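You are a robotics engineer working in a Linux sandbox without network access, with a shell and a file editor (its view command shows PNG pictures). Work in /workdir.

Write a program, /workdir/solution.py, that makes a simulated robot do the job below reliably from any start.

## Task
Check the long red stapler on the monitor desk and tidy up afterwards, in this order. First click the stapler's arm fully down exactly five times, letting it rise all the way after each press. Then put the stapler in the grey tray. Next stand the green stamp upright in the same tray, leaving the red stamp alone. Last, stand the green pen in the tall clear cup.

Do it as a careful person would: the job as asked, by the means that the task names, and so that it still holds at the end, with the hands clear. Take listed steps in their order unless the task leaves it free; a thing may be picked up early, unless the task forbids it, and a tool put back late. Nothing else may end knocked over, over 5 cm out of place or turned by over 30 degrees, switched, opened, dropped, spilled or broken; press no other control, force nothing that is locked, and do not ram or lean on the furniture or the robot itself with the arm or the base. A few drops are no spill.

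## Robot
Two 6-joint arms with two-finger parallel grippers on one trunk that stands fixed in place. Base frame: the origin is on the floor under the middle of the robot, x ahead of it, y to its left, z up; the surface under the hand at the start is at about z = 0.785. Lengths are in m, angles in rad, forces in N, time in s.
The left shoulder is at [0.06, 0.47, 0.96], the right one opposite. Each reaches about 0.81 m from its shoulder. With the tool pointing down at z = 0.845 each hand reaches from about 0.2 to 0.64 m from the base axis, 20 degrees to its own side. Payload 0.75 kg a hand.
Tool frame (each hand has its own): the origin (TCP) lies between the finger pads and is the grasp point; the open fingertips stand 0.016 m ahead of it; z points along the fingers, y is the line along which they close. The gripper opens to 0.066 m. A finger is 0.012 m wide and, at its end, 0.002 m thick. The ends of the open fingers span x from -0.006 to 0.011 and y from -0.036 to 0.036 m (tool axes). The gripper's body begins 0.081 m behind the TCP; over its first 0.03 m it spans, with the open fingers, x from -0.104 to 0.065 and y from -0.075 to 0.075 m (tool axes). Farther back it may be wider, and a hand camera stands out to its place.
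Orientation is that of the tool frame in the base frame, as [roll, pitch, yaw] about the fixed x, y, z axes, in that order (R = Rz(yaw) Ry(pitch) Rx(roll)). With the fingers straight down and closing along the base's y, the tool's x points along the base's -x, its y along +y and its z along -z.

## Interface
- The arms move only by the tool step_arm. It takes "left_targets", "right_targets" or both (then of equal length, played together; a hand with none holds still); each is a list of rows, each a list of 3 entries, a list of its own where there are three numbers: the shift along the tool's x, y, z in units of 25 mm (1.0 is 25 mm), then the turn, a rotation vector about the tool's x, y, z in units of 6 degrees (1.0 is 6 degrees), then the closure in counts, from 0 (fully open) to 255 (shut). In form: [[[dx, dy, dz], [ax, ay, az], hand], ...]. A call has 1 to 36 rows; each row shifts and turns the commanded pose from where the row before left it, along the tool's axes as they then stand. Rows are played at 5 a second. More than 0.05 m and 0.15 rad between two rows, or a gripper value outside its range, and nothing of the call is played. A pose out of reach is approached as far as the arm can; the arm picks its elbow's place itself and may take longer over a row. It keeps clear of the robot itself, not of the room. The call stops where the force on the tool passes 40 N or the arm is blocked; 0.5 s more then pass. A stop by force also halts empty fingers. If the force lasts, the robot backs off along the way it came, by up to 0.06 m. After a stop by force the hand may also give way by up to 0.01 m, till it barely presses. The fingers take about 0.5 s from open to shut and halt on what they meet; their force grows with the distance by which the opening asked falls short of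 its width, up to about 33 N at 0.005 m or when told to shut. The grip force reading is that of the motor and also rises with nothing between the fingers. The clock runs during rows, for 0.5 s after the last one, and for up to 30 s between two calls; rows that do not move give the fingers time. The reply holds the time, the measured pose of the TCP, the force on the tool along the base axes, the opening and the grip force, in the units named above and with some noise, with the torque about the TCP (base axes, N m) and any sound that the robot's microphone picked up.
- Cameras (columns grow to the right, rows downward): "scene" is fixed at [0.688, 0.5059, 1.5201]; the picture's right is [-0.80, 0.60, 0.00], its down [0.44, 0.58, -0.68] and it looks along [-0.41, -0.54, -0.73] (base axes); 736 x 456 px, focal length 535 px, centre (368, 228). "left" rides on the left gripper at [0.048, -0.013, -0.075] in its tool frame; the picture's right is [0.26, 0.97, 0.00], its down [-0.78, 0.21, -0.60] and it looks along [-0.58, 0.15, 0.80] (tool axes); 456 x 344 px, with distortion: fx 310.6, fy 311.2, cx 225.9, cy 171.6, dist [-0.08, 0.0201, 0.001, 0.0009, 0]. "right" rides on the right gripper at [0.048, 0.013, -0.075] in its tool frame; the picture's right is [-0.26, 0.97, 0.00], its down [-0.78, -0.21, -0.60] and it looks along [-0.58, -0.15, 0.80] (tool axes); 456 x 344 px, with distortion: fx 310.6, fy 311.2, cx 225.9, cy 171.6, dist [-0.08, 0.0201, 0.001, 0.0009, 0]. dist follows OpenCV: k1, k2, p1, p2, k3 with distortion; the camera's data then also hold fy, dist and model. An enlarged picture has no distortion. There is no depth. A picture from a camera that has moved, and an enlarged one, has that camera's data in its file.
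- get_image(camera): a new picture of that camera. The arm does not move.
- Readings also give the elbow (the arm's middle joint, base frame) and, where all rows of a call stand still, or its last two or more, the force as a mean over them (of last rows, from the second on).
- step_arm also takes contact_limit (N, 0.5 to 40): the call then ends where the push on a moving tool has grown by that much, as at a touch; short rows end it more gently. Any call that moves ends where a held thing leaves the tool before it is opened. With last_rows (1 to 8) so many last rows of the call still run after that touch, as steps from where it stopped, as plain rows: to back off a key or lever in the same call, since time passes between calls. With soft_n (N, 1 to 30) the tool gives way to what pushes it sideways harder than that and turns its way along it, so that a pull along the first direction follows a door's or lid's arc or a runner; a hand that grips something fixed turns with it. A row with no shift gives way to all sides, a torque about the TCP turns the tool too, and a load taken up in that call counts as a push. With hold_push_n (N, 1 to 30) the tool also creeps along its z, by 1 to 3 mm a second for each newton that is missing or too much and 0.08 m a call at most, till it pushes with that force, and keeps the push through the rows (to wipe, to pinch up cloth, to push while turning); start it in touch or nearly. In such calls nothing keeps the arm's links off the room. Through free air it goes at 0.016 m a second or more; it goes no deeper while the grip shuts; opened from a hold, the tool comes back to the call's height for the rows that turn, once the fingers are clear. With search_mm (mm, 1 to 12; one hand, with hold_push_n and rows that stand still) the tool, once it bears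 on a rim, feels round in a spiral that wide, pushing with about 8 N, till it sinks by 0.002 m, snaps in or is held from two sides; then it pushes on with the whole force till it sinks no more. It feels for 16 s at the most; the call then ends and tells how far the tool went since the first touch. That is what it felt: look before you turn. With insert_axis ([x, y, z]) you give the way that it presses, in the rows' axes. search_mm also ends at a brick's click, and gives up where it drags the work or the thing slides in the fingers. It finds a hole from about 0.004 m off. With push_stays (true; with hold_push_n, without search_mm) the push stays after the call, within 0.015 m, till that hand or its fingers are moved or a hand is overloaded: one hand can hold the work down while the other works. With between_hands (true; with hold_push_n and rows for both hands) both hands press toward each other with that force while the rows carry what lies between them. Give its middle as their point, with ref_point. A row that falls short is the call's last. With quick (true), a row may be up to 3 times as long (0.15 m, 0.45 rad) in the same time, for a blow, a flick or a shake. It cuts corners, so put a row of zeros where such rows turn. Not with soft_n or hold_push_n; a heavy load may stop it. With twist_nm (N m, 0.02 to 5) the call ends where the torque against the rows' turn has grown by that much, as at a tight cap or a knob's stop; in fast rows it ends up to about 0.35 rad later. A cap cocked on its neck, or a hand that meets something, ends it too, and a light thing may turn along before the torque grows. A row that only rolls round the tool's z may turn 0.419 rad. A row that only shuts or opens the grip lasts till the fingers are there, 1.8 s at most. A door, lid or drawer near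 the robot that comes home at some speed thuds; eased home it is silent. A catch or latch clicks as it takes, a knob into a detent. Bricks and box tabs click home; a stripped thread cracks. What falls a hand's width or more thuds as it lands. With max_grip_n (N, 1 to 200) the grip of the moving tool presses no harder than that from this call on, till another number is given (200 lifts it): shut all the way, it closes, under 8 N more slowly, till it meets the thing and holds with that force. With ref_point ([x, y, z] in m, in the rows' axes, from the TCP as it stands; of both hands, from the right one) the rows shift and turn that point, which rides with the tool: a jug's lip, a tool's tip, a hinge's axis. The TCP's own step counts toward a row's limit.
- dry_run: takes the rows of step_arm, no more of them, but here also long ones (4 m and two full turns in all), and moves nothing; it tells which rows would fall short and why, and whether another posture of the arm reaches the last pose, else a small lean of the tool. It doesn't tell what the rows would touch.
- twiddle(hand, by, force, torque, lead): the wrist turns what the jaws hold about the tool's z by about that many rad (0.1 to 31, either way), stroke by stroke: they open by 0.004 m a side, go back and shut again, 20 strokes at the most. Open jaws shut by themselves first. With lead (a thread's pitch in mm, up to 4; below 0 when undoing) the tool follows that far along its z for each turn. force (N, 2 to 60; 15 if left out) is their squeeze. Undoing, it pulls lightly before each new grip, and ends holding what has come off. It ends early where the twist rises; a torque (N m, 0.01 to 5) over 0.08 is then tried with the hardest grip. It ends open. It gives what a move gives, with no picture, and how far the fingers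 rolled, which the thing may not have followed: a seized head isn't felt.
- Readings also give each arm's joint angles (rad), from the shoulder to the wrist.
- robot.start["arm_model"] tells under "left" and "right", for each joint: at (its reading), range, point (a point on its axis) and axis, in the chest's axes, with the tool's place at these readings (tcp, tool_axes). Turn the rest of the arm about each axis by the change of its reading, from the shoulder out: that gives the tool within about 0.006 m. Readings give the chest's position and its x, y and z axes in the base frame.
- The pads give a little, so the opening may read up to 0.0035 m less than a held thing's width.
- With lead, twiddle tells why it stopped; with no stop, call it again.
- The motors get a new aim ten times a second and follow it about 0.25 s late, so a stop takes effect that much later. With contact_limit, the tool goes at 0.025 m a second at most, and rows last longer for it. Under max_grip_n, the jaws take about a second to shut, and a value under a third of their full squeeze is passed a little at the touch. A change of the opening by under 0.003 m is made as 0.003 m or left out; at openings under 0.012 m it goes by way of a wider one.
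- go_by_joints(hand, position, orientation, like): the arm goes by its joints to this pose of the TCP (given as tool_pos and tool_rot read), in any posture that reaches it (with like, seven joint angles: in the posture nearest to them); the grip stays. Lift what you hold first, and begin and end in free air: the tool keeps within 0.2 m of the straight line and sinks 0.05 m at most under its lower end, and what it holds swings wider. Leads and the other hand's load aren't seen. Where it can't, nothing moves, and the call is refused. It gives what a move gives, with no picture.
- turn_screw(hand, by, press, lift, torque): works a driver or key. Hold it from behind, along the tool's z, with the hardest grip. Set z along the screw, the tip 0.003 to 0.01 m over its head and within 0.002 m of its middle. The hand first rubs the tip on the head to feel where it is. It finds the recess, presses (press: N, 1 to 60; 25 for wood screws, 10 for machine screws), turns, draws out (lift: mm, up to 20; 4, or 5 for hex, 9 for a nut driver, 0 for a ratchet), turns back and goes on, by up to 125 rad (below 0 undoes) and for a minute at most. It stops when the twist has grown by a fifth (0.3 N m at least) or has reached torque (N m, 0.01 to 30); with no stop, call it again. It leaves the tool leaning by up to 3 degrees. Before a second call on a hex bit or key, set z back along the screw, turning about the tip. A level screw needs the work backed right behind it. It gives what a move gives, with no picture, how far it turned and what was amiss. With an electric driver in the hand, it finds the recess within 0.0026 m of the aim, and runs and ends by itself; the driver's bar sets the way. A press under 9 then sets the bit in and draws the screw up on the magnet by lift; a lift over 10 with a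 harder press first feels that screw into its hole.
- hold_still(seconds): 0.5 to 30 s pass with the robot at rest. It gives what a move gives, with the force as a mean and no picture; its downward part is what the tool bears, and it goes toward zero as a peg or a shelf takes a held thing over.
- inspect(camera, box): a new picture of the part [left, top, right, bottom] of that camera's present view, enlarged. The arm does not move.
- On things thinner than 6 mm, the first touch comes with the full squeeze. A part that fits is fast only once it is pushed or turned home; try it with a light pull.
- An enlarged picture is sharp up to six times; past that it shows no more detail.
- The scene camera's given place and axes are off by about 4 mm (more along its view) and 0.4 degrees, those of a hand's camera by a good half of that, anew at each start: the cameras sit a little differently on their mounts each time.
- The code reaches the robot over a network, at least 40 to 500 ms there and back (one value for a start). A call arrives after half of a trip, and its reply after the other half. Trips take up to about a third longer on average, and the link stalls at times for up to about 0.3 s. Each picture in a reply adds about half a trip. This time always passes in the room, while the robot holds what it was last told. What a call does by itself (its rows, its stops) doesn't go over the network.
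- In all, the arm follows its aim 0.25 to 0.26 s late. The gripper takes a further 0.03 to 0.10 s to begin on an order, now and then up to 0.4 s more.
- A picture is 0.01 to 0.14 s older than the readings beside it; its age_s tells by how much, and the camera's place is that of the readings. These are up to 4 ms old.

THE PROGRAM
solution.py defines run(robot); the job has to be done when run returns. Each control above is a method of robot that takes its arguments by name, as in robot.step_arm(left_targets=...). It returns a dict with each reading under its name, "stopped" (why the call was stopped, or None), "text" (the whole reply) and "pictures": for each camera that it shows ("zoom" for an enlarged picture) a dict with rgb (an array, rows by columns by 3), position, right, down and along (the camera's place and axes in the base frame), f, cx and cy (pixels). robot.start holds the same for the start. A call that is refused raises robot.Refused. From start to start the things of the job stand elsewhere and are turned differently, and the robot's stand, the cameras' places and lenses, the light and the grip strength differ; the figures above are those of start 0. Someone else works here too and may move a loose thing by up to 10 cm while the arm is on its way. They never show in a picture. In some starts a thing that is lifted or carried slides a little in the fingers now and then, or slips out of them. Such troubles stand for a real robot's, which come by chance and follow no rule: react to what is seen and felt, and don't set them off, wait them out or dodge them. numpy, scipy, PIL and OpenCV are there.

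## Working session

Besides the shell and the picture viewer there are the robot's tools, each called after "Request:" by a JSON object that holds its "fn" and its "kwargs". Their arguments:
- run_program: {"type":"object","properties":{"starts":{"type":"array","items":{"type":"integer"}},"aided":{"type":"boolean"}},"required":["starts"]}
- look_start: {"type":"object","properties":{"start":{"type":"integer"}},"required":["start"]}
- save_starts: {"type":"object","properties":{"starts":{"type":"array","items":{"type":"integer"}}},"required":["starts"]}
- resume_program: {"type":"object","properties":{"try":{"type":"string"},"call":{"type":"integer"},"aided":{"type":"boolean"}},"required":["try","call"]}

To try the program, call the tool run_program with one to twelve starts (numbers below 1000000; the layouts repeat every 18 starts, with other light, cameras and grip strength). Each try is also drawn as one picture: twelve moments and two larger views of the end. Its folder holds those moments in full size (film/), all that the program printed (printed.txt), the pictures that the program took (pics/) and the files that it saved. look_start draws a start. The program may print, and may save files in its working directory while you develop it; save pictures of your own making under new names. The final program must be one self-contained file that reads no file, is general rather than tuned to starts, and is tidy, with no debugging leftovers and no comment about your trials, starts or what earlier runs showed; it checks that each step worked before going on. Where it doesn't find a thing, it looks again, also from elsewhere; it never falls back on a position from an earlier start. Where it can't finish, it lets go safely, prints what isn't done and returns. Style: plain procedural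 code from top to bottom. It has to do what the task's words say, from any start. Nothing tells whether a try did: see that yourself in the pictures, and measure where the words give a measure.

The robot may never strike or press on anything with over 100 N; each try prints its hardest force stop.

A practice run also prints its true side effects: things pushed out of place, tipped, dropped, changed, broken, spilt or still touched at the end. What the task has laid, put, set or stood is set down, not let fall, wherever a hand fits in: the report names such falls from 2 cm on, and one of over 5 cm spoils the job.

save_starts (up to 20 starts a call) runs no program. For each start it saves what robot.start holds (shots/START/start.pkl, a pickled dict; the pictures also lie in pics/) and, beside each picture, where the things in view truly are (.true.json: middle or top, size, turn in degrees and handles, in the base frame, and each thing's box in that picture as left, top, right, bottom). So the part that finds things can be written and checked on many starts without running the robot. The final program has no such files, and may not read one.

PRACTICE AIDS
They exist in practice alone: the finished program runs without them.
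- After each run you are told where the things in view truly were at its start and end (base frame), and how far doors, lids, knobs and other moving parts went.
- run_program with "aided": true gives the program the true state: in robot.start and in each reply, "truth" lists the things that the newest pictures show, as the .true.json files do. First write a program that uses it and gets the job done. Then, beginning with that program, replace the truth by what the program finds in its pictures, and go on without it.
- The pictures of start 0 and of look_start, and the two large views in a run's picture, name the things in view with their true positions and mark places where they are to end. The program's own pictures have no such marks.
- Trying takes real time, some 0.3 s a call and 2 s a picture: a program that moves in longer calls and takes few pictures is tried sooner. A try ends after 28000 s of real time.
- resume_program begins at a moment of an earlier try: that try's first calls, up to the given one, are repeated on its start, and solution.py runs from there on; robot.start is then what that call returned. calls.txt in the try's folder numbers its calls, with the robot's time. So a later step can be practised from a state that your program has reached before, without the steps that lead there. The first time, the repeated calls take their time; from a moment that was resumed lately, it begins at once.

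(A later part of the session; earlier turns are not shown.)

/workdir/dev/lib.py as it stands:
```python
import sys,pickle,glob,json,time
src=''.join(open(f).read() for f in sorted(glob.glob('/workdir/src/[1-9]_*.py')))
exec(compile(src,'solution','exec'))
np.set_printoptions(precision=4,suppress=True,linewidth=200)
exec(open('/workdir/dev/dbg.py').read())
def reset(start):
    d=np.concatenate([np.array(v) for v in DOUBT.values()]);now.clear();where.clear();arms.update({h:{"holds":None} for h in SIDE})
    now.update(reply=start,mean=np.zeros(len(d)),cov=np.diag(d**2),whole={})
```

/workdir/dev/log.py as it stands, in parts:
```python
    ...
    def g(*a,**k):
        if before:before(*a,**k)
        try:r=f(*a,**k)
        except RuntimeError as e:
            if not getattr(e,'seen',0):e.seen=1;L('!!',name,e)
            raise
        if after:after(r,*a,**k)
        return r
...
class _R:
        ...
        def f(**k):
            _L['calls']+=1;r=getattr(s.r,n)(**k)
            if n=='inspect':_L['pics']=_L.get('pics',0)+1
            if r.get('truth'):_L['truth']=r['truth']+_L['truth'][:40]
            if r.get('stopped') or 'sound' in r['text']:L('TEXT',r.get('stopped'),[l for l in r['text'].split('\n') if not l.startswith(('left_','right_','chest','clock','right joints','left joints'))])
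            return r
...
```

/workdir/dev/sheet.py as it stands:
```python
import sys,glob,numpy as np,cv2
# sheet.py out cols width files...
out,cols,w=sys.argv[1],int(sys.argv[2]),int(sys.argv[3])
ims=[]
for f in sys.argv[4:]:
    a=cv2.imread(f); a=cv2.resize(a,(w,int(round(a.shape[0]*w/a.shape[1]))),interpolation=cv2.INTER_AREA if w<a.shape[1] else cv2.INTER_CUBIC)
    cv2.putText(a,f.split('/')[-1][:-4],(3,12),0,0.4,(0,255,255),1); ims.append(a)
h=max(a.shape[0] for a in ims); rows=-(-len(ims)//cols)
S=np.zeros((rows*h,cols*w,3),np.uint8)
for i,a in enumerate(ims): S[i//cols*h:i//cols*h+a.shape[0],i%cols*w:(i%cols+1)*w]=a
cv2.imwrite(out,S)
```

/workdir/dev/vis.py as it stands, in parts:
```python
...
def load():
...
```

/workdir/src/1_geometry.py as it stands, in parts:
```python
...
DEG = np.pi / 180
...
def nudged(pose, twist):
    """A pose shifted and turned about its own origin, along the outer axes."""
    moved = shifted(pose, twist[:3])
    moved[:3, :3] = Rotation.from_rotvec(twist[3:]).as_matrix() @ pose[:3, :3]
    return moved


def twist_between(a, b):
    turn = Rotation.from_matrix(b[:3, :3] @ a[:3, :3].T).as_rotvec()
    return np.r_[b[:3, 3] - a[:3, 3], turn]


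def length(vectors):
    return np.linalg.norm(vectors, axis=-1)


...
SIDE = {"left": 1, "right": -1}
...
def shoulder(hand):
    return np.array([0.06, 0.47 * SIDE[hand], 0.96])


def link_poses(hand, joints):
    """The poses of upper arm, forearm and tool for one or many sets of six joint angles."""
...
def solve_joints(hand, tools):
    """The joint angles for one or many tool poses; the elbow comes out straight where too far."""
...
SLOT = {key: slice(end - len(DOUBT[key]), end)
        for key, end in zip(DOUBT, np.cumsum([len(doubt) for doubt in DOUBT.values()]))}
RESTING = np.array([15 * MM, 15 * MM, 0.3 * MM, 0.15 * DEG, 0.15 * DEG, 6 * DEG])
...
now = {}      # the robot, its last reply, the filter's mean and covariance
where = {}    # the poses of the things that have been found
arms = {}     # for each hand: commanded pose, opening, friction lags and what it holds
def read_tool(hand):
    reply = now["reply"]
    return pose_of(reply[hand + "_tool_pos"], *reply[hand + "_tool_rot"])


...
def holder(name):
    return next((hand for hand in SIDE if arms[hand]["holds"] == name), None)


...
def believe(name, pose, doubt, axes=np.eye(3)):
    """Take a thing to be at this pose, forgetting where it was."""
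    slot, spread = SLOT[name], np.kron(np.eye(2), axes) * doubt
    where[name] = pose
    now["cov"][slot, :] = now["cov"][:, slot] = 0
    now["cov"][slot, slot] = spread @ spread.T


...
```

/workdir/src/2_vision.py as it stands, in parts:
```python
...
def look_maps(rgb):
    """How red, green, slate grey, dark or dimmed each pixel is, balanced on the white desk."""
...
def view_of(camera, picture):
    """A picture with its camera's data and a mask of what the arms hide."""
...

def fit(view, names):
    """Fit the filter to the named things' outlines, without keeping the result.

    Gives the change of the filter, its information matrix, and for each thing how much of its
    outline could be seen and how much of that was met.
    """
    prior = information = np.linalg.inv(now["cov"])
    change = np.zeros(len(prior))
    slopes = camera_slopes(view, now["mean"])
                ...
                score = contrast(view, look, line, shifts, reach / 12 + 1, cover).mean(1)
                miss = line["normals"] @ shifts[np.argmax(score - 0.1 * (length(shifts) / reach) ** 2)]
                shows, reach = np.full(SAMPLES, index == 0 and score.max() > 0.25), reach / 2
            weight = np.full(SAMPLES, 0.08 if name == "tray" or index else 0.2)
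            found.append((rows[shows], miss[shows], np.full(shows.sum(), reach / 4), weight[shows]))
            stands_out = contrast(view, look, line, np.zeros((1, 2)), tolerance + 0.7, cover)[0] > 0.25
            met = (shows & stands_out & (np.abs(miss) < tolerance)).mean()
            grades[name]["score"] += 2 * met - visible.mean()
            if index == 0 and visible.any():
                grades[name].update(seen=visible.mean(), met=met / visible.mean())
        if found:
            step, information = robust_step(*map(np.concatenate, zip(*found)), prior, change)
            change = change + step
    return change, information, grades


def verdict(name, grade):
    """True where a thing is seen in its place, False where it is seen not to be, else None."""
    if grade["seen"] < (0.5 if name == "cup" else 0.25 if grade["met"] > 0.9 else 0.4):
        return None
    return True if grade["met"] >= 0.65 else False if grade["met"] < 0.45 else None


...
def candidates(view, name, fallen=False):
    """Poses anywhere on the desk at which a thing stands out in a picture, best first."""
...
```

View /tmp/a.png

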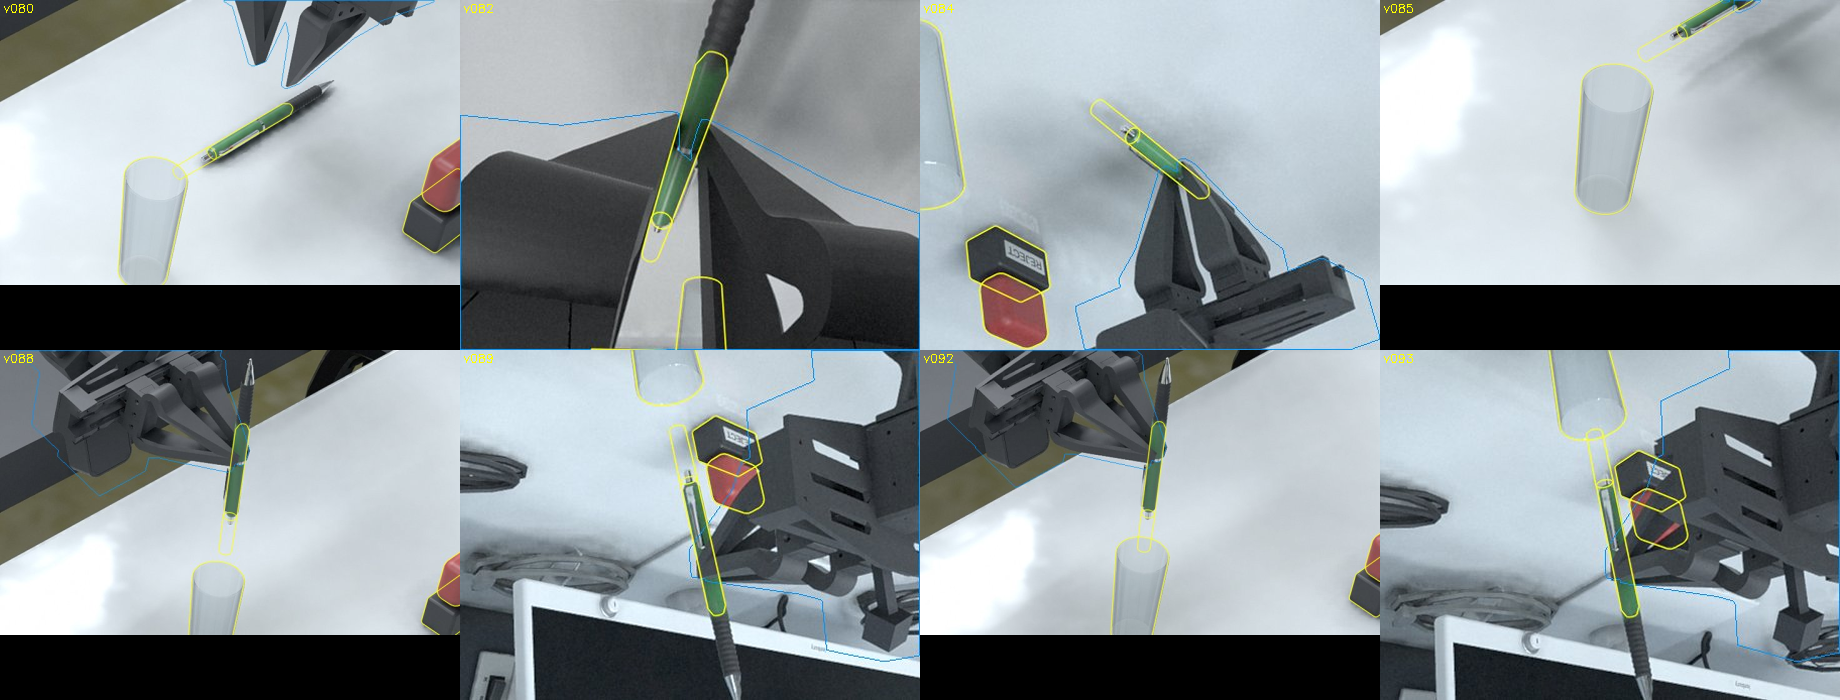

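```bash
cd /workdir; cat > dev/snap.py <<'E'
from lib import *
import lib,functools,os
@functools.lru_cache(None)
def snaps(run):return {s['n']:s for s in pickle.load(open(f'/workdir/runs/{run}/snaps.pkl','rb'))}
def pic(run,i):return cv2.imread(f'/workdir/runs/{run}/pics/{i:03d}_zoom.png')[:,:,::-1].copy()
def restore(run,n):
    s=snaps(run)[n];now.clear();where.clear();where.update({k:x.copy() for k,x in s['where'].items()})
    now.update(s['env'],reply=s['reply'],mean=s['mean'].copy(),cov=s['cov'].copy());arms.update({h:dict(a) for h,a in s['arms'].items()})
    rgb=pic(run,s['pic']);return dict(s['view'],rgb=rgb,maps=look_maps(rgb),hidden=cv2.imdecode(s['hidden'],0))
def whole(run,i,cam='scene'):
    j=json.load(open(f'/workdir/runs/{run}/pics/{i:03d}_zoom.json'));j={k:np.array(x) if isinstance(x,list) else x for k,x in j.items()};j['rgb']=pic(run,i);return view_of(cam,j)
def G(g):return ' '.join('%s %.2f'%(k,x) for k,x in g.items())
E
cat > dev/t17.py <<'E'
from snap import *
r='007_start2';v=restore(r,4);print(where['pen'][:3,3],snaps(r)[4]['pic']);w=whole(r,1);del where['pen']
for p in candidates(w,'pen'):
    believe('pen',p,RESTING);c,_,g=fit(v,['pen']);print(p[:2,3],np.arctan2(p[1,0],p[0,0])/DEG,nudged(p,c[SLOT['pen']])[:2,3],G(g['pen']))
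E
python3 dev/t17.py; python3 dev/sheet.py /tmp/a.png 2 700 runs/007_start2/v004.jpg runs/007_start2/v016.jpg
```

```text
[0.3838 0.1923 0.79  ] 7
[0.3842 0.2292] 89.99999999999999 [0.3851 0.2273] seen 0.70 met 0.60 score 0.50
[0.3842 0.1875] -90.00000000000001 [0.3841 0.1874] seen 0.72 met 0.78 score -0.22
[0.38  0.225] -90.00000000000001 [0.3838 0.1923] seen 0.72 met 0.80 score -0.19
[0.38  0.175] 89.99999999999999 [0.3838 0.194 ] seen 0.70 met 0.22 score -0.19
[0.3717 0.1542] -100.0 [0.3797 0.1834] seen 0.72 met 0.72 score -0.31
[0.3675 0.1875] -40.000000000000014 [0.3652 0.1847] seen 0.69 met 0.00 score -1.20
```

View /tmp/a.png

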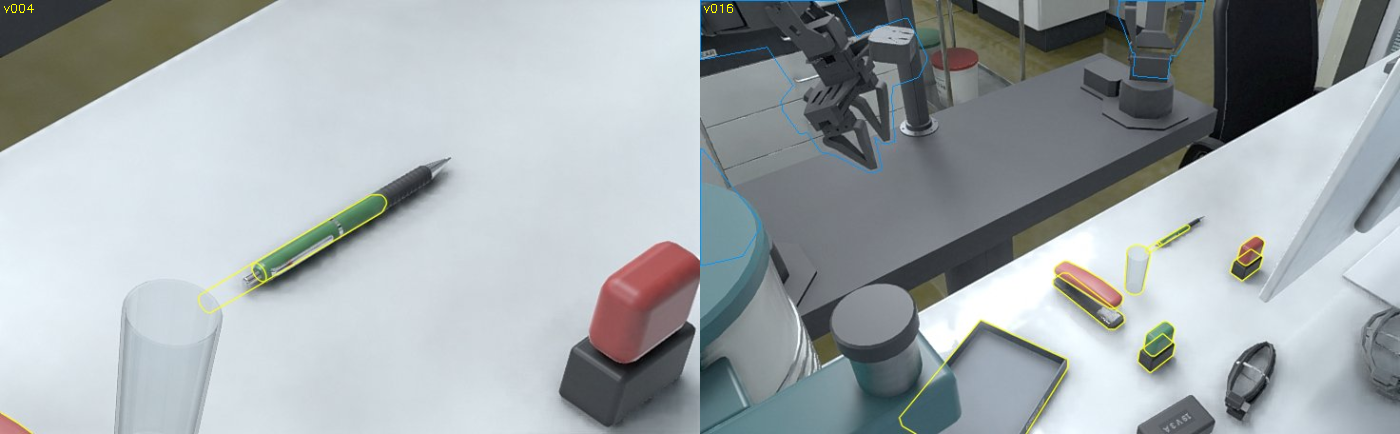

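```bash
cd /workdir; cat > dev/t18.py <<'E'
from snap import *
import collections
src2=src.replace('''            if index == 0 and visible.any():''','''            if index == 1 and visible.any():
                grades[name].update(seen2=visible.mean(), met2=met / visible.mean())
            if index == 0 and visible.any():''')
import re
a=src2.index('def fit(');b=src2.index('def verdict');exec(src2[a:b])
R=[]
for r in sys.argv[1:]:
    for n in snaps(r):
        v=restore(r,n)
        _,_,g=fit(v,list(where))
        for k,x in g.items():
            if x['seen']>0:R.append((r,n,v['camera'],k,bool(holder(k)),x['seen'],x['met'],x.get('seen2',0),x.get('met2',0)))
pickle.dump(R,open('/tmp/R%s.pkl'%sys.argv[1],'wb'))
E
(python3 dev/t18.py 007_start1 007_start4 007_start5 & python3 dev/t18.py 007_start6 007_start8 007_start0; wait); python3 - <<'E'
import pickle,glob,numpy as np
R=sum([pickle.load(open(f,'rb')) for f in glob.glob('/tmp/R007*.pkl')],[])
for k in sorted({r[3] for r in R}):
  for cam in(0,1):
    A=[r for r in R if r[3]==k and (r[2]=='scene')==cam and r[5]>=.4];B=[r for r in A if r[7]>=.4 and r[6]>.5]
    print(k,'scene'*cam,len(A),'met',np.round(np.percentile([r[6] for r in A],[1,5,10,25,50]),2),len(B),'met2',np.round(np.percentile([r[8] for r in B] or [0],[0,2,10,50]),2))
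print([(r[0][-1],r[1],r[2][0],r[3][:3],int(r[5]*100),int(r[6]*100)) for r in R if r[5]>=.4 and r[6]<.62])
E
```

```text
[][ WARN:0@1.450] global loadsave.cpp:275 findDecoder imread_('/workdir/runs/007_start6/pics/008_zoom.png'): can't open/read file: check file path/integrity
Traceback (most recent call last):
  File "/workdir/dev/t18.py", line 11, in <module>
    v=restore(r,n)
  File "/workdir/dev/snap.py", line 9, in restore
    rgb=pic(run,s['pic']);return dict(s['view'],rgb=rgb,maps=look_maps(rgb),hidden=cv2.imdecode(s['hidden'],0))
  File "/workdir/dev/snap.py", line 5, in pic
    def pic(run,i):return cv2.imread(f'/workdir/runs/{run}/pics/{i:03d}_zoom.png')[:,:,::-1].copy()
                          ~~~~~~~~~~~~~~~~~~~~~~~~~~~~~~~~~~~~~~~~~~~~~~~~~~~~~~~~^^^^^^^^^^
TypeError: 'NoneType' object is not subscriptable
[ WARN:0@1.560] global loadsave.cpp:275 findDecoder imread_('/workdir/runs/007_start1/pics/009_zoom.png'): can't open/read file: check file path/integrity
Traceback (most recent call last):
  File "/workdir/dev/t18.py", line 11, in <module>
    v=restore(r,n)
  File "/workdir/dev/snap.py", line 9, in restore
    rgb=pic(run,s['pic']);return dict(s['view'],rgb=rgb,maps=look_maps(rgb),hidden=cv2.imdecode(s['hidden'],0))
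  File "/workdir/dev/snap.py", line 5, in pic
    def pic(run,i):return cv2.imread(f'/workdir/runs/{run}/pics/{i:03d}_zoom.png')[:,:,::-1].copy()
                          ~~~~~~~~~~~~~~~~~~~~~~~~~~~~~~~~~~~~~~~~~~~~~~~~~~~~~~~~^^^^^^^^^^
TypeError: 'NoneType' object is not subscriptable
```

```bash
cd /workdir; ls runs/007_start1/pics | grep png | tr '\n' ' ' | cut -c1-700; grep -c . runs/007_start1/calls.txt; grep -c inspect runs/007_start1/calls.txt; ls runs/007_start1/pics | grep -c zoom.png
```

```text
000_left.png 000_right.png 000_scene.png 001_zoom.png 002_zoom.png 003_zoom.png 004_zoom.png 005_zoom.png 006_zoom.png 007_zoom.png 008_zoom.png 014_zoom.png 015_zoom.png 018_zoom.png 021_zoom.png 023_zoom.png 026_zoom.png 028_zoom.png 031_zoom.png 033_zoom.png 034_zoom.png 035_zoom.png 039_zoom.png 040_zoom.png 044_zoom.png 052_zoom.png 058_zoom.png 065_zoom.png 071_zoom.png 077_zoom.png 082_zoom.png 083_zoom.png 084_zoom.png 087_zoom.png 088_zoom.png 094_zoom.png 105_zoom.png 106_zoom.png 107_zoom.png 113_zoom.png 114_zoom.png 115_zoom.png 125_zoom.png 126_zoom.png 127_zoom.png 141_zoom.png 142_zoom.png 143_zoom.png 147_zoom.png 148_zoom.png 153_zoom.png 160_zoom.png 161_zoom.png 162_zoom.
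311
129
129
```

```bash
cd /workdir; python3 - <<'E'
s=open('dev/snap.py').read()
s=s.replace("def pic(run,i):return cv2.imread(f'/workdir/runs/{run}/pics/{i:03d}_zoom.png')","def pf(run,i):return sorted(glob.glob(f'/workdir/runs/{run}/pics/*_zoom.png'),key=lambda f:int(f.split('/')[-1].split('_')[0]))[i-1]\ndef pic(run,i):return cv2.imread(pf(run,i))").replace("open(f'/workdir/runs/{run}/pics/{i:03d}_zoom.json')","open(pf(run,i)[:-3]+'json')")
open('dev/snap.py','w').write(s)
E
cat > dev/t19.py <<'E'
import pickle,glob,numpy as np
R=sum([pickle.load(open(f,'rb')) for f in glob.glob('/tmp/R007*.pkl')],[])
for k in sorted({r[3] for r in R}):
  for cam in(0,1):
    A=[r for r in R if r[3]==k and (r[2]=='scene')==cam and r[5]>=.4];B=[r for r in A if r[7]>=.4 and r[6]>.5]
    print(k,'scene'*cam,len(A),'met',np.round(np.percentile([r[6] for r in A],[1,5,10,25,50]),2),len(B),'met2',np.round(np.percentile([r[8] for r in B] or [0],[0,2,10,50]),2))
print(' '.join('%s/%d%s:%s%d/%d'%(r[0][-1],r[1],r[2][0],r[3][:3],int(r[6]*100),int(r[5]*100)) for r in R if r[5]>=.4 and r[6]<.62))
E
(python3 dev/t18.py 007_start1 007_start4 007_start5 & python3 dev/t18.py 007_start6 007_start8 007_start0; wait); python3 dev/t19.py
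```

```text
cup  96 met [0.1  0.7  0.73 0.85 0.93] 0 met2 [0. 0. 0. 0.]
cup scene 144 met [0.31 0.66 0.79 0.88 0.96] 0 met2 [0. 0. 0. 0.]
green stamp  138 met [0.3  0.9  0.97 1.   1.  ] 99 met2 [0.52 0.59 0.96 1.  ]
green stamp scene 135 met [0.45 0.78 0.89 0.94 1.  ] 68 met2 [0.15 0.73 0.76 1.  ]
pen  55 met [0.61 0.68 0.74 0.8  0.98] 33 met2 [0.44 0.51 0.59 0.98]
pen scene 97 met [0.56 0.62 0.63 0.77 0.82] 74 met2 [0.5  0.53 0.68 0.97]
red stamp  74 met [1. 1. 1. 1. 1.] 70 met2 [0.77 0.79 0.91 1.  ]
red stamp scene 48 met [0.86 0.88 0.88 0.98 1.  ] 16 met2 [0.57 0.58 0.59 0.89]
stapler  141 met [0.46 0.82 0.9  0.98 1.  ] 77 met2 [0.4  0.47 0.62 0.93]
stapler scene 180 met [0.87 0.97 1.   1.   1.  ] 49 met2 [0.74 0.74 0.83 0.96]
tray  52 met [0.6  0.72 0.76 0.9  0.97] 0 met2 [0. 0. 0. 0.]
tray scene 165 met [0.5  0.73 0.8  0.89 0.94] 0 met2 [0. 0. 0. 0.]
1/96s:pen0/45 1/106s:pen58/67 1/107s:pen58/67 1/108l:pen58/64 4/22r:sta29/89 4/31s:cup57/100 4/34s:cup43/100 4/52r:gre42/54 4/53s:gre27/57 4/57r:gre24/45 4/58s:gre58/45 4/61r:gre17/45 4/62s:gre60/43 4/64s:gre46/100 4/65s:gre43/100 4/66l:gre45/100 4/67r:gre40/100 5/65s:pen61/73 6/16s:cup51/100 8/36r:sta15/50 8/38l:tra48/57 8/43s:tra61/93 8/88s:pen59/65 8/89s:pen61/65 8/95s:pen61/65 8/96s:pen60/64 0/64s:tra18/92 0/67s:tra60/90 0/73s:tra36/46 0/75s:tra57/84 0/99s:cup18/100 0/100l:cup17/96 0/101r:cup10/100 0/103s:cup23/81 0/104l:cup54/51 0/105r:cup0/57 0/109s:cup42/84
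```

```bash
cd /workdir; grep -n -A32 "PLAN green" runs/007_start4/log.txt | cut -d' ' -f3- | cut -c1-150 | sed -n '1p;9,40p'; grep -A9 "v064" runs/007_start4/log.txt | cut -c1-130; echo; grep -B3 -A22 "v036" runs/007_start8/log.txt | cut -c1-150; python3 dev/sheet.py /tmp/a.png 4 460 runs/007_start4/v0{22,52,57,64}.jpg runs/007_start8/v0{36,38}.jpg runs/007_start0/v0{64,73}.jpg
```

```text
c123 PLAN green stamp right tilt 60 turn 150 [ 0.  0. 52.] 
c133  look green stamp True moved [ 0.  0. -0.] [ 0.  -0.   0.1] at [562.5 -22.9 785. ] err [-0.3 -0. ]
c134  reach r [562.5 -22.8 837. ] miss [0.2 0.1 0.1] 0.1deg F [-13.4 -11.5   5.8] w66.1
c137  fingers r 0 ->23.2 32.0
c139  reach r [563.  -21.8 862.2] miss [-1.2 -0.7 -0.7] 0.1deg F [-2.9 -0.6 -8. ] w23.2
c139 == set_down green stamp
c140  see v052 right f292 gre-40/55 red+100/56
c141  see v053 scene f2628 gre-30/58 cup+96/78
c142  see v054 left f1385 gre+74/48 cup?58/38
c142  look green stamp True moved [1.7 2.7 2.3] [-0.9  3.3 -1.6] at [565.4 -19.5 813. ] err held
c142 == find tray
c143  see v055 scene f1232 sta+100/25 tra+100/50
c143  look tray True moved [-0.   0.1 -0. ] [ 0. -0.  0.] at [ 370.7 -239.4  784.9] err [-0.9 -0.1]
c144  travel l [ 182.5  217.1 1133. ] miss [-0.8 -0.4 -0.2] 0.4deg q [-1.1 -0.6  2.   0.   1.2 -0. ] w65.8
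c149  travel r [ 368.8 -167.7  872.5] miss [-0.8  0.4 -1.4] 0.3deg q [ 1.1  0.7  1.4 -0.9  1.7  2.3] w22.9
c150  see v056 scene f1232 sta+100/100 gre?68/39 tra+98/69
c150  look tray True moved [-0.  0. -0.] [ 0. -0.  0.] at [ 370.7 -239.3  784.9] err [-0.9 -0.2]
c151  see v057 right f292 sta+91/36 gre-24/45
c152  see v058 scene f2762 sta+100/100 gre?59/45 tra+92/58
c153  see v059 left f1277 tra?88/12
c153  look green stamp False moved [-0.   0.  -0.1] [-0.  0.  0.] at [ 371.4 -173.5  825. ] err held
c154  reach r [ 368.5 -167.9  873.1] miss [ 0.4 -0.   0.1] 0.7deg F [ 8.7 17.4 -8.3] w22.9
c155  reach r [ 368.5 -167.9  848.1] miss [-0.4  0.5  0.7] 0.2deg F [-4.8 -9.8  3.7] w22.9
c156  see v060 scene f1232 sta+100/100 gre+65/41 tra+98/69
c156  look tray True moved [ 0.   0.1 -0. ] [ 0. -0.  0.] at [ 370.8 -239.   784.8] err [-0.8 -0.1]
c157  see v061 right f292 sta?70/16 gre-17/45 tra?100/14
 271.6 c172  see v064 scene f1232 sta+100/100 gre?47/100 tra+100/100
 271.6 c172  look tray True moved [ 0.1 -0.  -0. ] [ 0. -0. -0.] at [ 370.9 -239.   784.8] err [-0.8 -0.1]
 271.6 c172 == find green stamp
 271.6 c173  see v065 scene f2828 sta+100/70 gre-44/100 tra+96/70
 271.6 c174  see v066 left f1291 sta+82/94 gre?45/100 tra+97/53
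 271.6 c175  see v067 right f871 sta+100/52 gre-41/100 tra?67/28
 271.6 c175  look green stamp False moved [0. 0. 0.] [0. 0. 0.] at [ 372.6 -170.9  791.1] err [0.2 1.9]
 271.6 c179  see v068 scene f2799 sta+100/72 gre+100/100 tra+100/70
 271.6 c179  search scene green stamp False True [ 371.5 -172.2  788. ]
 271.6 c180  see v069 scene f2799 sta+100/70 gre+100/100 tra+100/70

 164.8 c97  travel r [ 414.6 -216.7  866.5] miss [ 1.1 -2.6 -3. ] 0.4deg q [ 0.7  0.5  1.6 -0.2  1.2 -1. ] w33.6
 164.8 c98  see v035 scene f1332 sta+100/48 gre+100/100 tra+79/81
 164.8 c98  look tray True moved [-0.4 -0.1  0. ] [ 0. -0.  0.] at [ 381.  -223.2  784.8] err [ 1.3 -1. ]
 164.8 c99  see v036 right f292 sta-16/50 tra?67/5
 164.8 c100  see v037 scene f1802 sta+100/48 gre+100/25 tra+85/81
 164.8 c101  see v038 left f879 sta+68/48 tra?49/58
 164.8 c101  look stapler True moved [ 1.2 -7.5 -0.4] [-4.2 -0.8  1.3] at [ 415.  -219.7  821.6] err held
 174.2 c105  reach r [ 415.2 -222.6  870.6] miss [0.3 0.5 0.1] 0.3deg F [ 4.5  3.3 -9.6] w33.6
 180.2 c109  reach r [ 415.2 -222.6  845.6] miss [ 2.2 -1.9  0.8] 0.3deg F [-6.7 -6.4 -3.4] w33.6
 180.2 c110  see v039 scene f1332 sta+100/47 gre+100/100 tra+69/81
 180.2 c110  look tray True moved [ 0.   0.2 -0. ] [ 0. -0.  0.] at [ 380.8 -222.   784.8] err [ 1.3 -2. ]
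 180.2 c111  see v040 right f292 sta+96/41 tra?33/9
 180.2 c112  see v041 scene f1853 sta+100/45 gre+100/33 tra+67/81
 180.2 c113  see v042 left f906 sta+100/50 tra+82/69
 180.2 c113  look stapler True moved [ 1.4 -6.3  2.4] [-5.9 -0.4  2. ] at [ 413.1 -220.5  799.9] err held
 188.0 c117  reach r [ 415.2 -217.2  843.5] miss [0.7 0.7 5. ] 0.5deg F [-5.  -4.2  0.9] w33.6
 193.2 c121  reach r [ 415.2 -217.2  833.5] miss [-0.8 -0.3 -0.7] 0.4deg F [ 0.  -2.   9.9] w33.6
 196.9 c124  fingers r 0.066 ->65.6 0.1
 200.2 c125  reach r [ 417.  -229.1  878.8] miss [ 1.1 -1.1 -1.6] 0.5deg F [ 0.   0.6 -9.7] w65.6
 205.1 c126  travel r [ 274.1 -320.  1105.5] miss [ 2.   2.5 -3.5] 0.9deg q [ 0.6 -0.4  1.9 -0.   1.5  0. ] w65.6
 205.1 c126 == find tray
 205.1 c127  see v043 scene f1330 sta+100/100 gre+100/100 tra?63/94
 205.1 c128  see v044 left f620 sta+100/100 tra+75/94
 205.1 c128  look tray True moved [ 0.1  0.8 -0. ] [ 0. -0.  0.] at [ 381.1 -219.2  784.8] err [ 1.2 -1.9]
 205.1 c128 == find stapler
 205.1 c129  see v045 scene f1977 sta+100/100 gre+100/36 tra+80/94
```

View /tmp/a.png

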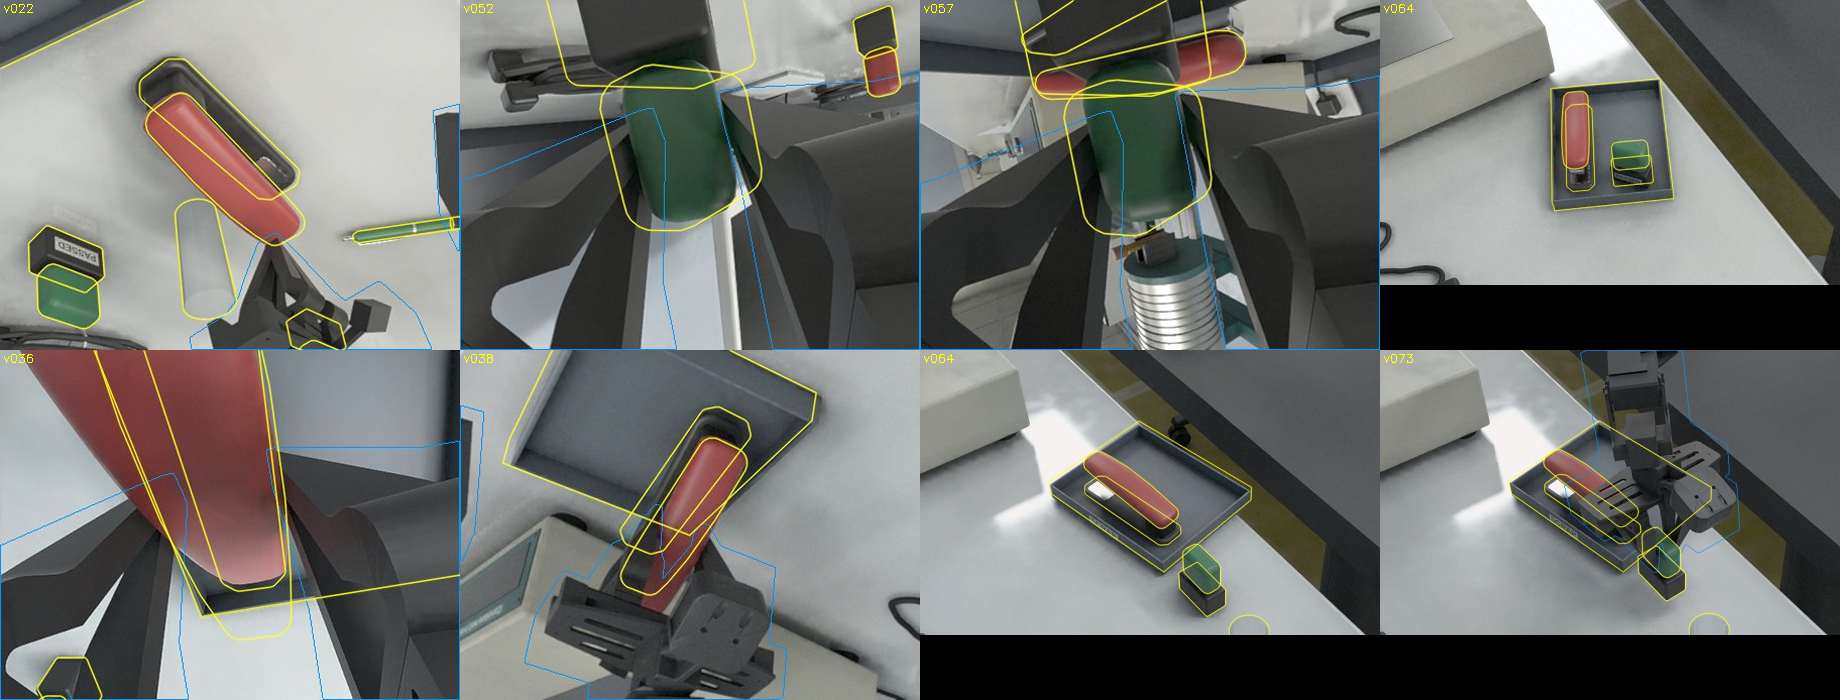

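```bash
cd /workdir; cat > dev/t20.py <<'E'
from snap import *
def jac(h,q):
    T=link_poses(h,q)[2];return np.array([twist_between(T,link_poses(h,q+1e-5*np.eye(6)[i])[2])/1e-5 for i in range(6)]).T
for r in sorted(glob.glob('runs/007*')):
    r=r[5:];rows=[];seen=set()
    for n,s in snaps(r).items():
        now['reply']=rp=s['reply']
        for h in SIDE:
            q=solve_joints(h,read_tool(h));key=(h,tuple(np.round(q,3)))
            if key in seen:continue
            seen.add(key);w=np.r_[rp[h+'_wrist_force'],rp[h+'_torque']];rows.append(np.r_[jac(h,q).T@w,length(w[:3]),q,length(link_poses(h,q)[2][:2,3]-shoulder(h)[:2])])
    A=np.array(rows);far=A[A[:,-1]>.55]
    print(r[-2:],'tau min',np.round(A[:,:6].min(0),2),'max',np.round(A[:,:6].max(0),2),'worst',np.round(A[A[:,6].argmax()],1))
ims=[]
for r,n in [('007_start0',64),('007_start0',73),('007_start0',67),('007_start8',38)]:
    v=restore(r,n);ims.append(cv2.resize(np.clip(v['maps']['slate']*128+64,0,255).astype(np.uint8),(460,290)))
cv2.imwrite('/tmp/a.png',np.hstack(ims))
E
python3 dev/t20.py
```

```text
t0 tau min [-2.44 -2.95 -5.31 -0.84 -5.02 -0.09] max [2.59 6.08 7.96 0.65 5.88 0.08] worst [-0.8  3.9  8.  -0.2  5.9  0.  31.4 -0.8  0.8  0.9 -0.   1.3 -0.1  0.6]
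t1 tau min [-3.8  -3.79 -5.8  -1.04 -6.07 -0.09] max [2.74 5.75 7.3  0.41 5.29 0.05] worst [-3.8 -0.1 -5.3  0.  -6.1 -0.  36.3 -0.9  1.   0.7  0.7  1.  -1.1  0.7]
t2 tau min [-2.19 -2.37 -5.41 -0.46 -6.42 -0.12] max [4.49 5.7  7.46 0.93 5.55 0.15] worst [ 4.5 -0.4 -5.4  0.  -6.4 -0.  38.8  0.9  1.1  0.7 -0.6  1.  -2.1  0.7]
t4 tau min [-1.77 -3.86 -7.74 -1.09 -5.88 -0.1 ] max [1.2  5.6  8.1  1.53 5.57 0.07] worst [-0.5 -2.  -7.7  0.1 -5.9 -0.  31.7 -0.9  0.8  1.   0.   1.3 -0.7  0.6]
t5 tau min [-2.14 -2.24 -5.96 -1.25 -4.68 -0.07] max [2.87 5.86 6.29 1.01 4.8  0.1 ] worst [-1.6  2.   5.8  0.5  4.6 -0.1 24.7  1.   0.8  0.9 -0.5  1.  -2.   0.6]
t6 tau min [-3.03 -3.88 -5.69 -0.72 -6.01 -0.05] max [3.74 4.94 7.56 0.91 5.53 0.05] worst [ 3.7 -1.5 -5.7 -0.2 -6.  -0.  36.3  0.9  1.1  0.7 -0.6  1.  -2.1  0.7]
t7 tau min [-0.49 -0.53 -4.01 -0.28 -2.86 -0.09] max [0.4  2.12 5.18 0.25 3.24 0.07] worst [-0.2  1.2  5.2 -0.2  3.2 -0.  14.9  1.  -0.1  1.7  0.   1.2  1.1  0.4]
t8 tau min [-3.56 -3.51 -5.2  -1.13 -3.58 -0.07] max [1.38 6.19 7.23 0.83 5.68 0.13] worst [ 0.7  3.8  7.2 -0.1  5.7 -0.1 30.7  0.9  0.9  0.7  0.1  1.5  1.6  0.6]
```

View /tmp/a.png

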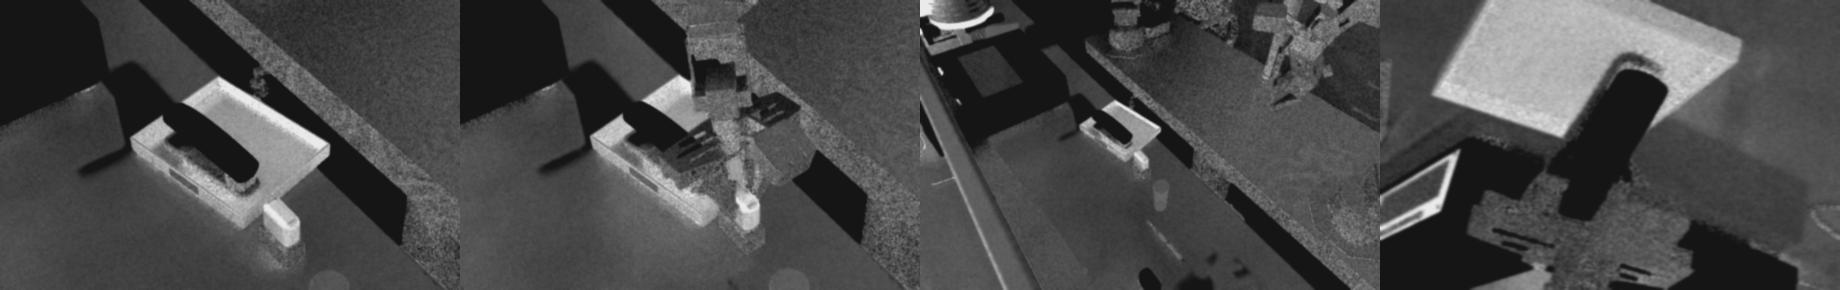

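```bash
cd /workdir; grep "look tray\|PLAN\|fingers\|tra[-?]" runs/007_start0/log.txt | grep -v "tra?[0-9]*/[0-3]\?[0-9]\b" | cut -c1-140 | sed -n 1,44p
```

```text
 146.3 c73  look tray True moved [-0.1 -0.1 -0. ] [ 0. -0. -0.] at [ 315.2 -137.4  784.8] err [-1.1 -0.3]
 146.3 c75 PLAN stapler right tilt -30 turn 180 [ 0.  0. 44.] 
 179.3 c90  fingers r 0 ->32.2 32.7
 184.3 c96  look tray True moved [-0.   0.1 -0. ] [ 0.  0. -0.] at [ 314.6 -136.6  784.9] err [-1.1 -0.2]
 202.2 c101  look tray True moved [-0.  -0.2  0. ] [0. 0. 0.] at [ 314.5 -136.8  784.9] err [-1.1 -0.2]
 212.2 c109  look tray True moved [ 0.1 -0.1 -0. ] [0. 0. 0.] at [ 314.7 -136.9  784.9] err [-0.6 -0.3]
 229.2 c121  fingers r 0.066 ->66.0 0.1
 237.5 c124  look tray True moved [ 0.1 -0.  -0. ] [ 0. -0. -0.] at [ 315.  -136.8  784.9] err [-0.9 -0.3]
 237.5 c126  look tray True moved [ 0. -0. -0.] [ 0. -0. -0.] at [ 315.  -136.9  784.9] err [-0.9 -0.4]
 237.5 c128 PLAN green stamp left tilt -40 turn 90 [ 0.  0. 52.] RELAY
 269.4 c141  fingers l 0 ->46.9 32.4
 274.2 c147  look tray False moved [-0.   0.1 -0. ] [0. 0. 0.] at [ 315.  -137.1  784.8] err [-0.9 -0.3]
 284.1 c161  look tray True moved [-0.2  0.  -0. ] [-0.  0. -0.] at [ 311.6 -139.6  788. ] err [-3.1 -1.8]
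 321.5 c180  fingers l 0.066 ->66.0 0.1
 332.5 c183  see v064 scene f1294 sta+100/100 gre+100/100 cup?100/39 tra-20/92
 332.5 c184  look tray True moved [ 0.6  1.  -0.1] [-0.  -0.  -0.1] at [ 312.5 -139.   787.9] err [-2.1 -1.3]
 332.5 c186  see v067 scene f535 sta+100/100 gre+100/100 pen+100/73 red+100/67 cup+97/100 tra?62/91
 332.5 c186 PLAN green stamp right tilt 10 turn -0 [ 0.  0. 52.] 
 361.2 c199  fingers r 0 ->23.0 32.5
 366.0 c204  see v073 scene f1294 sta+100/41 gre+100/31 cup?100/41 tra-37/47
 366.0 c205  look tray True moved [ 0.1  0.5 -0. ] [-0.   0.  -0.1] at [ 313.6 -138.   787.7] err [-1.5 -0.4]
 383.9 c210  see v075 scene f1294 sta+100/100 gre+100/36 cup?96/41 tra?59/84
 383.9 c211  look tray True moved [ 0.2  0.4 -0. ] [0.  0.  0.1] at [ 313.8 -137.6  787.7] err [-1.4 -0.2]
 398.0 c221  look tray True moved [ 0.5  0.2 -0.1] [0. 0. 0.] at [ 314.5 -137.3  787.6] err [-0.5 -0. ]
 413.4 c232  fingers r 0.066 ->66.0 0.1
 421.5 c235  look tray True moved [ 0.3  0.2 -0. ] [ 0.  0. -0.] at [ 315.1 -137.1  787.6] err [-0.2  0.1]
 421.5 c239 PLAN pen left tilt 10 turn -0 [-30.3  -0.   13.1] 
 451.7 c252  fingers l 0 ->10.8 32.7
 471.3 c262 !! play the pen slipped out of the fingers
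```

```bash
cd /workdir; sed -n '/v019/,/v027/p' runs/007_start4/log.txt | grep -v " reach " | cut -c1-130; grep -B2 -A2 "v031\|v034" runs/007_start4/log.txt | cut -c1-130
```

```text
  61.9 c36  see v019 right f751 sta+100/89 gre+100/100 tra?100/9 pen+100/73 cup+71/81
  61.9 c36  look stapler True moved [-0.1 -0.1 -0. ] [-0.  0.  0.] at [402.4   0.5 784.9] err [-0.2  0.4]
  61.9 c36 press left touch z 860.0
  63.7 c37    z 859.2 [414.1  40. ] aim-read -8.0 [ 4.3 -6.   6.7]
  65.8 c38    z 843.8 [414.9  43.8] aim-read -12.6 [-1.9  2.1 10.1]
  67.0 c39    z 843.7 [415.2  43.6] aim-read -16.4 [ 1.4 -2.8 16.3]
  67.0 c39 click 1
  71.9 c43  see v020 right f751 sta+100/89 gre+100/100 tra?100/9 pen+100/73 cup+72/84
  71.9 c43  look stapler True moved [ 0.1 -0.1 -0. ] [-0.  0. -0.] at [402.5   0.4 784.9] err [-0.1  0.3]
  71.9 c43 press left touch z 860.0
  73.9 c44    z 858.4 [413.2  41.9] aim-read -8.6 [-4.4  4.7  4.4]
  75.8 c45    z 843.7 [415.2  44.1] aim-read -13.0 [  8.6 -11.3  15.2]
  77.0 c46    z 843.6 [415.6  43.9] aim-read -16.9 [ 7.  -8.7 19.8]
  77.0 c46 click 2
  79.2 c48  see v021 right f751 sta+96/89 gre+100/100 tra?100/9 pen+100/75 cup+69/81
  79.2 c48  look stapler True moved [ 0.4 -0.3 -0. ] [ 0.  0. -0.] at [403.    0.1 784.9] err [-0.8  1. ]
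  79.2 c48 press left touch z 860.0
  81.0 c49    z 858.4 [413.4  41.1] aim-read -7.1 [-7.4  9.6  3.4]
  82.8 c50    z 845.3 [416.5  42.1] aim-read -13.1 [ 1.6 -4.1 10.3]
  84.0 c51    z 843.9 [417.   41.8] aim-read -15.7 [ 2.5 -3.7 14.7]
  85.2 c52    z 843.9 [417.3  41.6] aim-read -19.6 [ 0.8 -3.1 18.5]
  85.2 c52 click 3
  87.4 c54  see v022 right f750 sta?54/89 gre+100/100 tra?100/9 pen+100/73 cup+72/78
  87.4 c55  see v023 scene f1822 sta?36/22 gre+88/100 tra+100/31 cup?64/100
  87.4 c56  see v024 left f292 sta+96/44 pen?12/12
  87.4 c56  look stapler True moved [ 0.2 -0.3 -0. ] [-0.  -0.  -0.1] at [403.1  -0.2 784.9] err [-1.6  2.9]
  87.4 c56 press left touch z 860.0
  89.9 c57    z 861.9 [415.8  37.6] aim-read -9.0 [ 3.1 -3.   5.8]
  91.9 c58    z 844.6 [416.6  42. ] aim-read -14.2 [ 4.4 -6.7  9.7]
  93.1 c59    z 843.9 [416.7  42.1] aim-read -17.5 [ 4.9 -7.1 15.3]
  93.1 c59 click 4
  97.7 c63  see v025 right f750 sta+82/89 gre+100/100 tra?86/11 pen+100/73 cup+82/77
  97.7 c63  look stapler True moved [ 0.8 -0.8  0. ] [ 0.   0.  -0.1] at [404.   -1.  784.9] err [-0.8  2. ]
  97.7 c63 press left touch z 860.0
  99.5 c64    z 862.4 [415.9  37.4] aim-read -8.7 [ 3.7 -4.2  5.8]
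 101.5 c65    z 844.2 [416.5  41.7] aim-read -13.5 [ 4.6 -5.9 10.8]
 102.7 c66    z 844.0 [416.8  41.6] aim-read -17.3 [  7.7 -10.7  17. ]
 102.7 c66 click 5
 108.5 c71  see v026 right f750 sta+96/88 gre+100/100 tra?100/9 pen+100/75 cup+76/72
 108.5 c71  look stapler True moved [ 0.2 -0.5 -0. ] [-0.   0.  -0.2] at [404.2  -1.4 784.9] err [-0.6  1.5]
 116.0 c73  travel l [ 223.9  249.9 1121.1] miss [ 1.3 -5.5 -9.1] 1.9deg q [-0.9 -0.6  1.9  0.   1.3 -0. ] w0.0
 118.2 c74 == tidy stapler
 118.2 c74 == find tray
 118.2 c75  see v027 scene f1232 sta+100/61 tra+100/100
 127.4 c79  travel r [402.6 -10.4 878.2] miss [-0.6 -1.5 -0.3] 0.3deg q [ 0.9  0.8  1.   0.1  1.2 -0.5] w66.1
 127.4 c80  see v030 right f292 sta+100/52 pen+100/70 cup+100/61 red+100/100
 127.4 c81  see v031 scene f1814 sta+100/62 gre+92/100 tra?100/17 cup?59/100
 127.4 c81  look stapler True moved [ 0.1 -0.1 -0. ] [-0.  0. -0.] at [404.2  -2.1 784.9] err [-0.5  0.8]
 131.4 c83  reach r [403.6  -5.8 850.6] miss [-0.5  0.3  0.1] 0.3deg F [3.  2.3 4.8] w66.1
--
 144.6 c93 == set_down stapler
 144.6 c94  see v033 right f292 sta+92/41 pen?100/5 red+100/48
 144.6 c95  see v034 scene f1768 sta+100/38 gre+91/100 tra?100/19 cup-41/100
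 144.6 c95  look stapler True moved [-0.1 -0.2 -0.9] [-0.1 -0.5  0.2] at [404.1  -2.4 808.9] err held
 144.6 c95 == find tray
```

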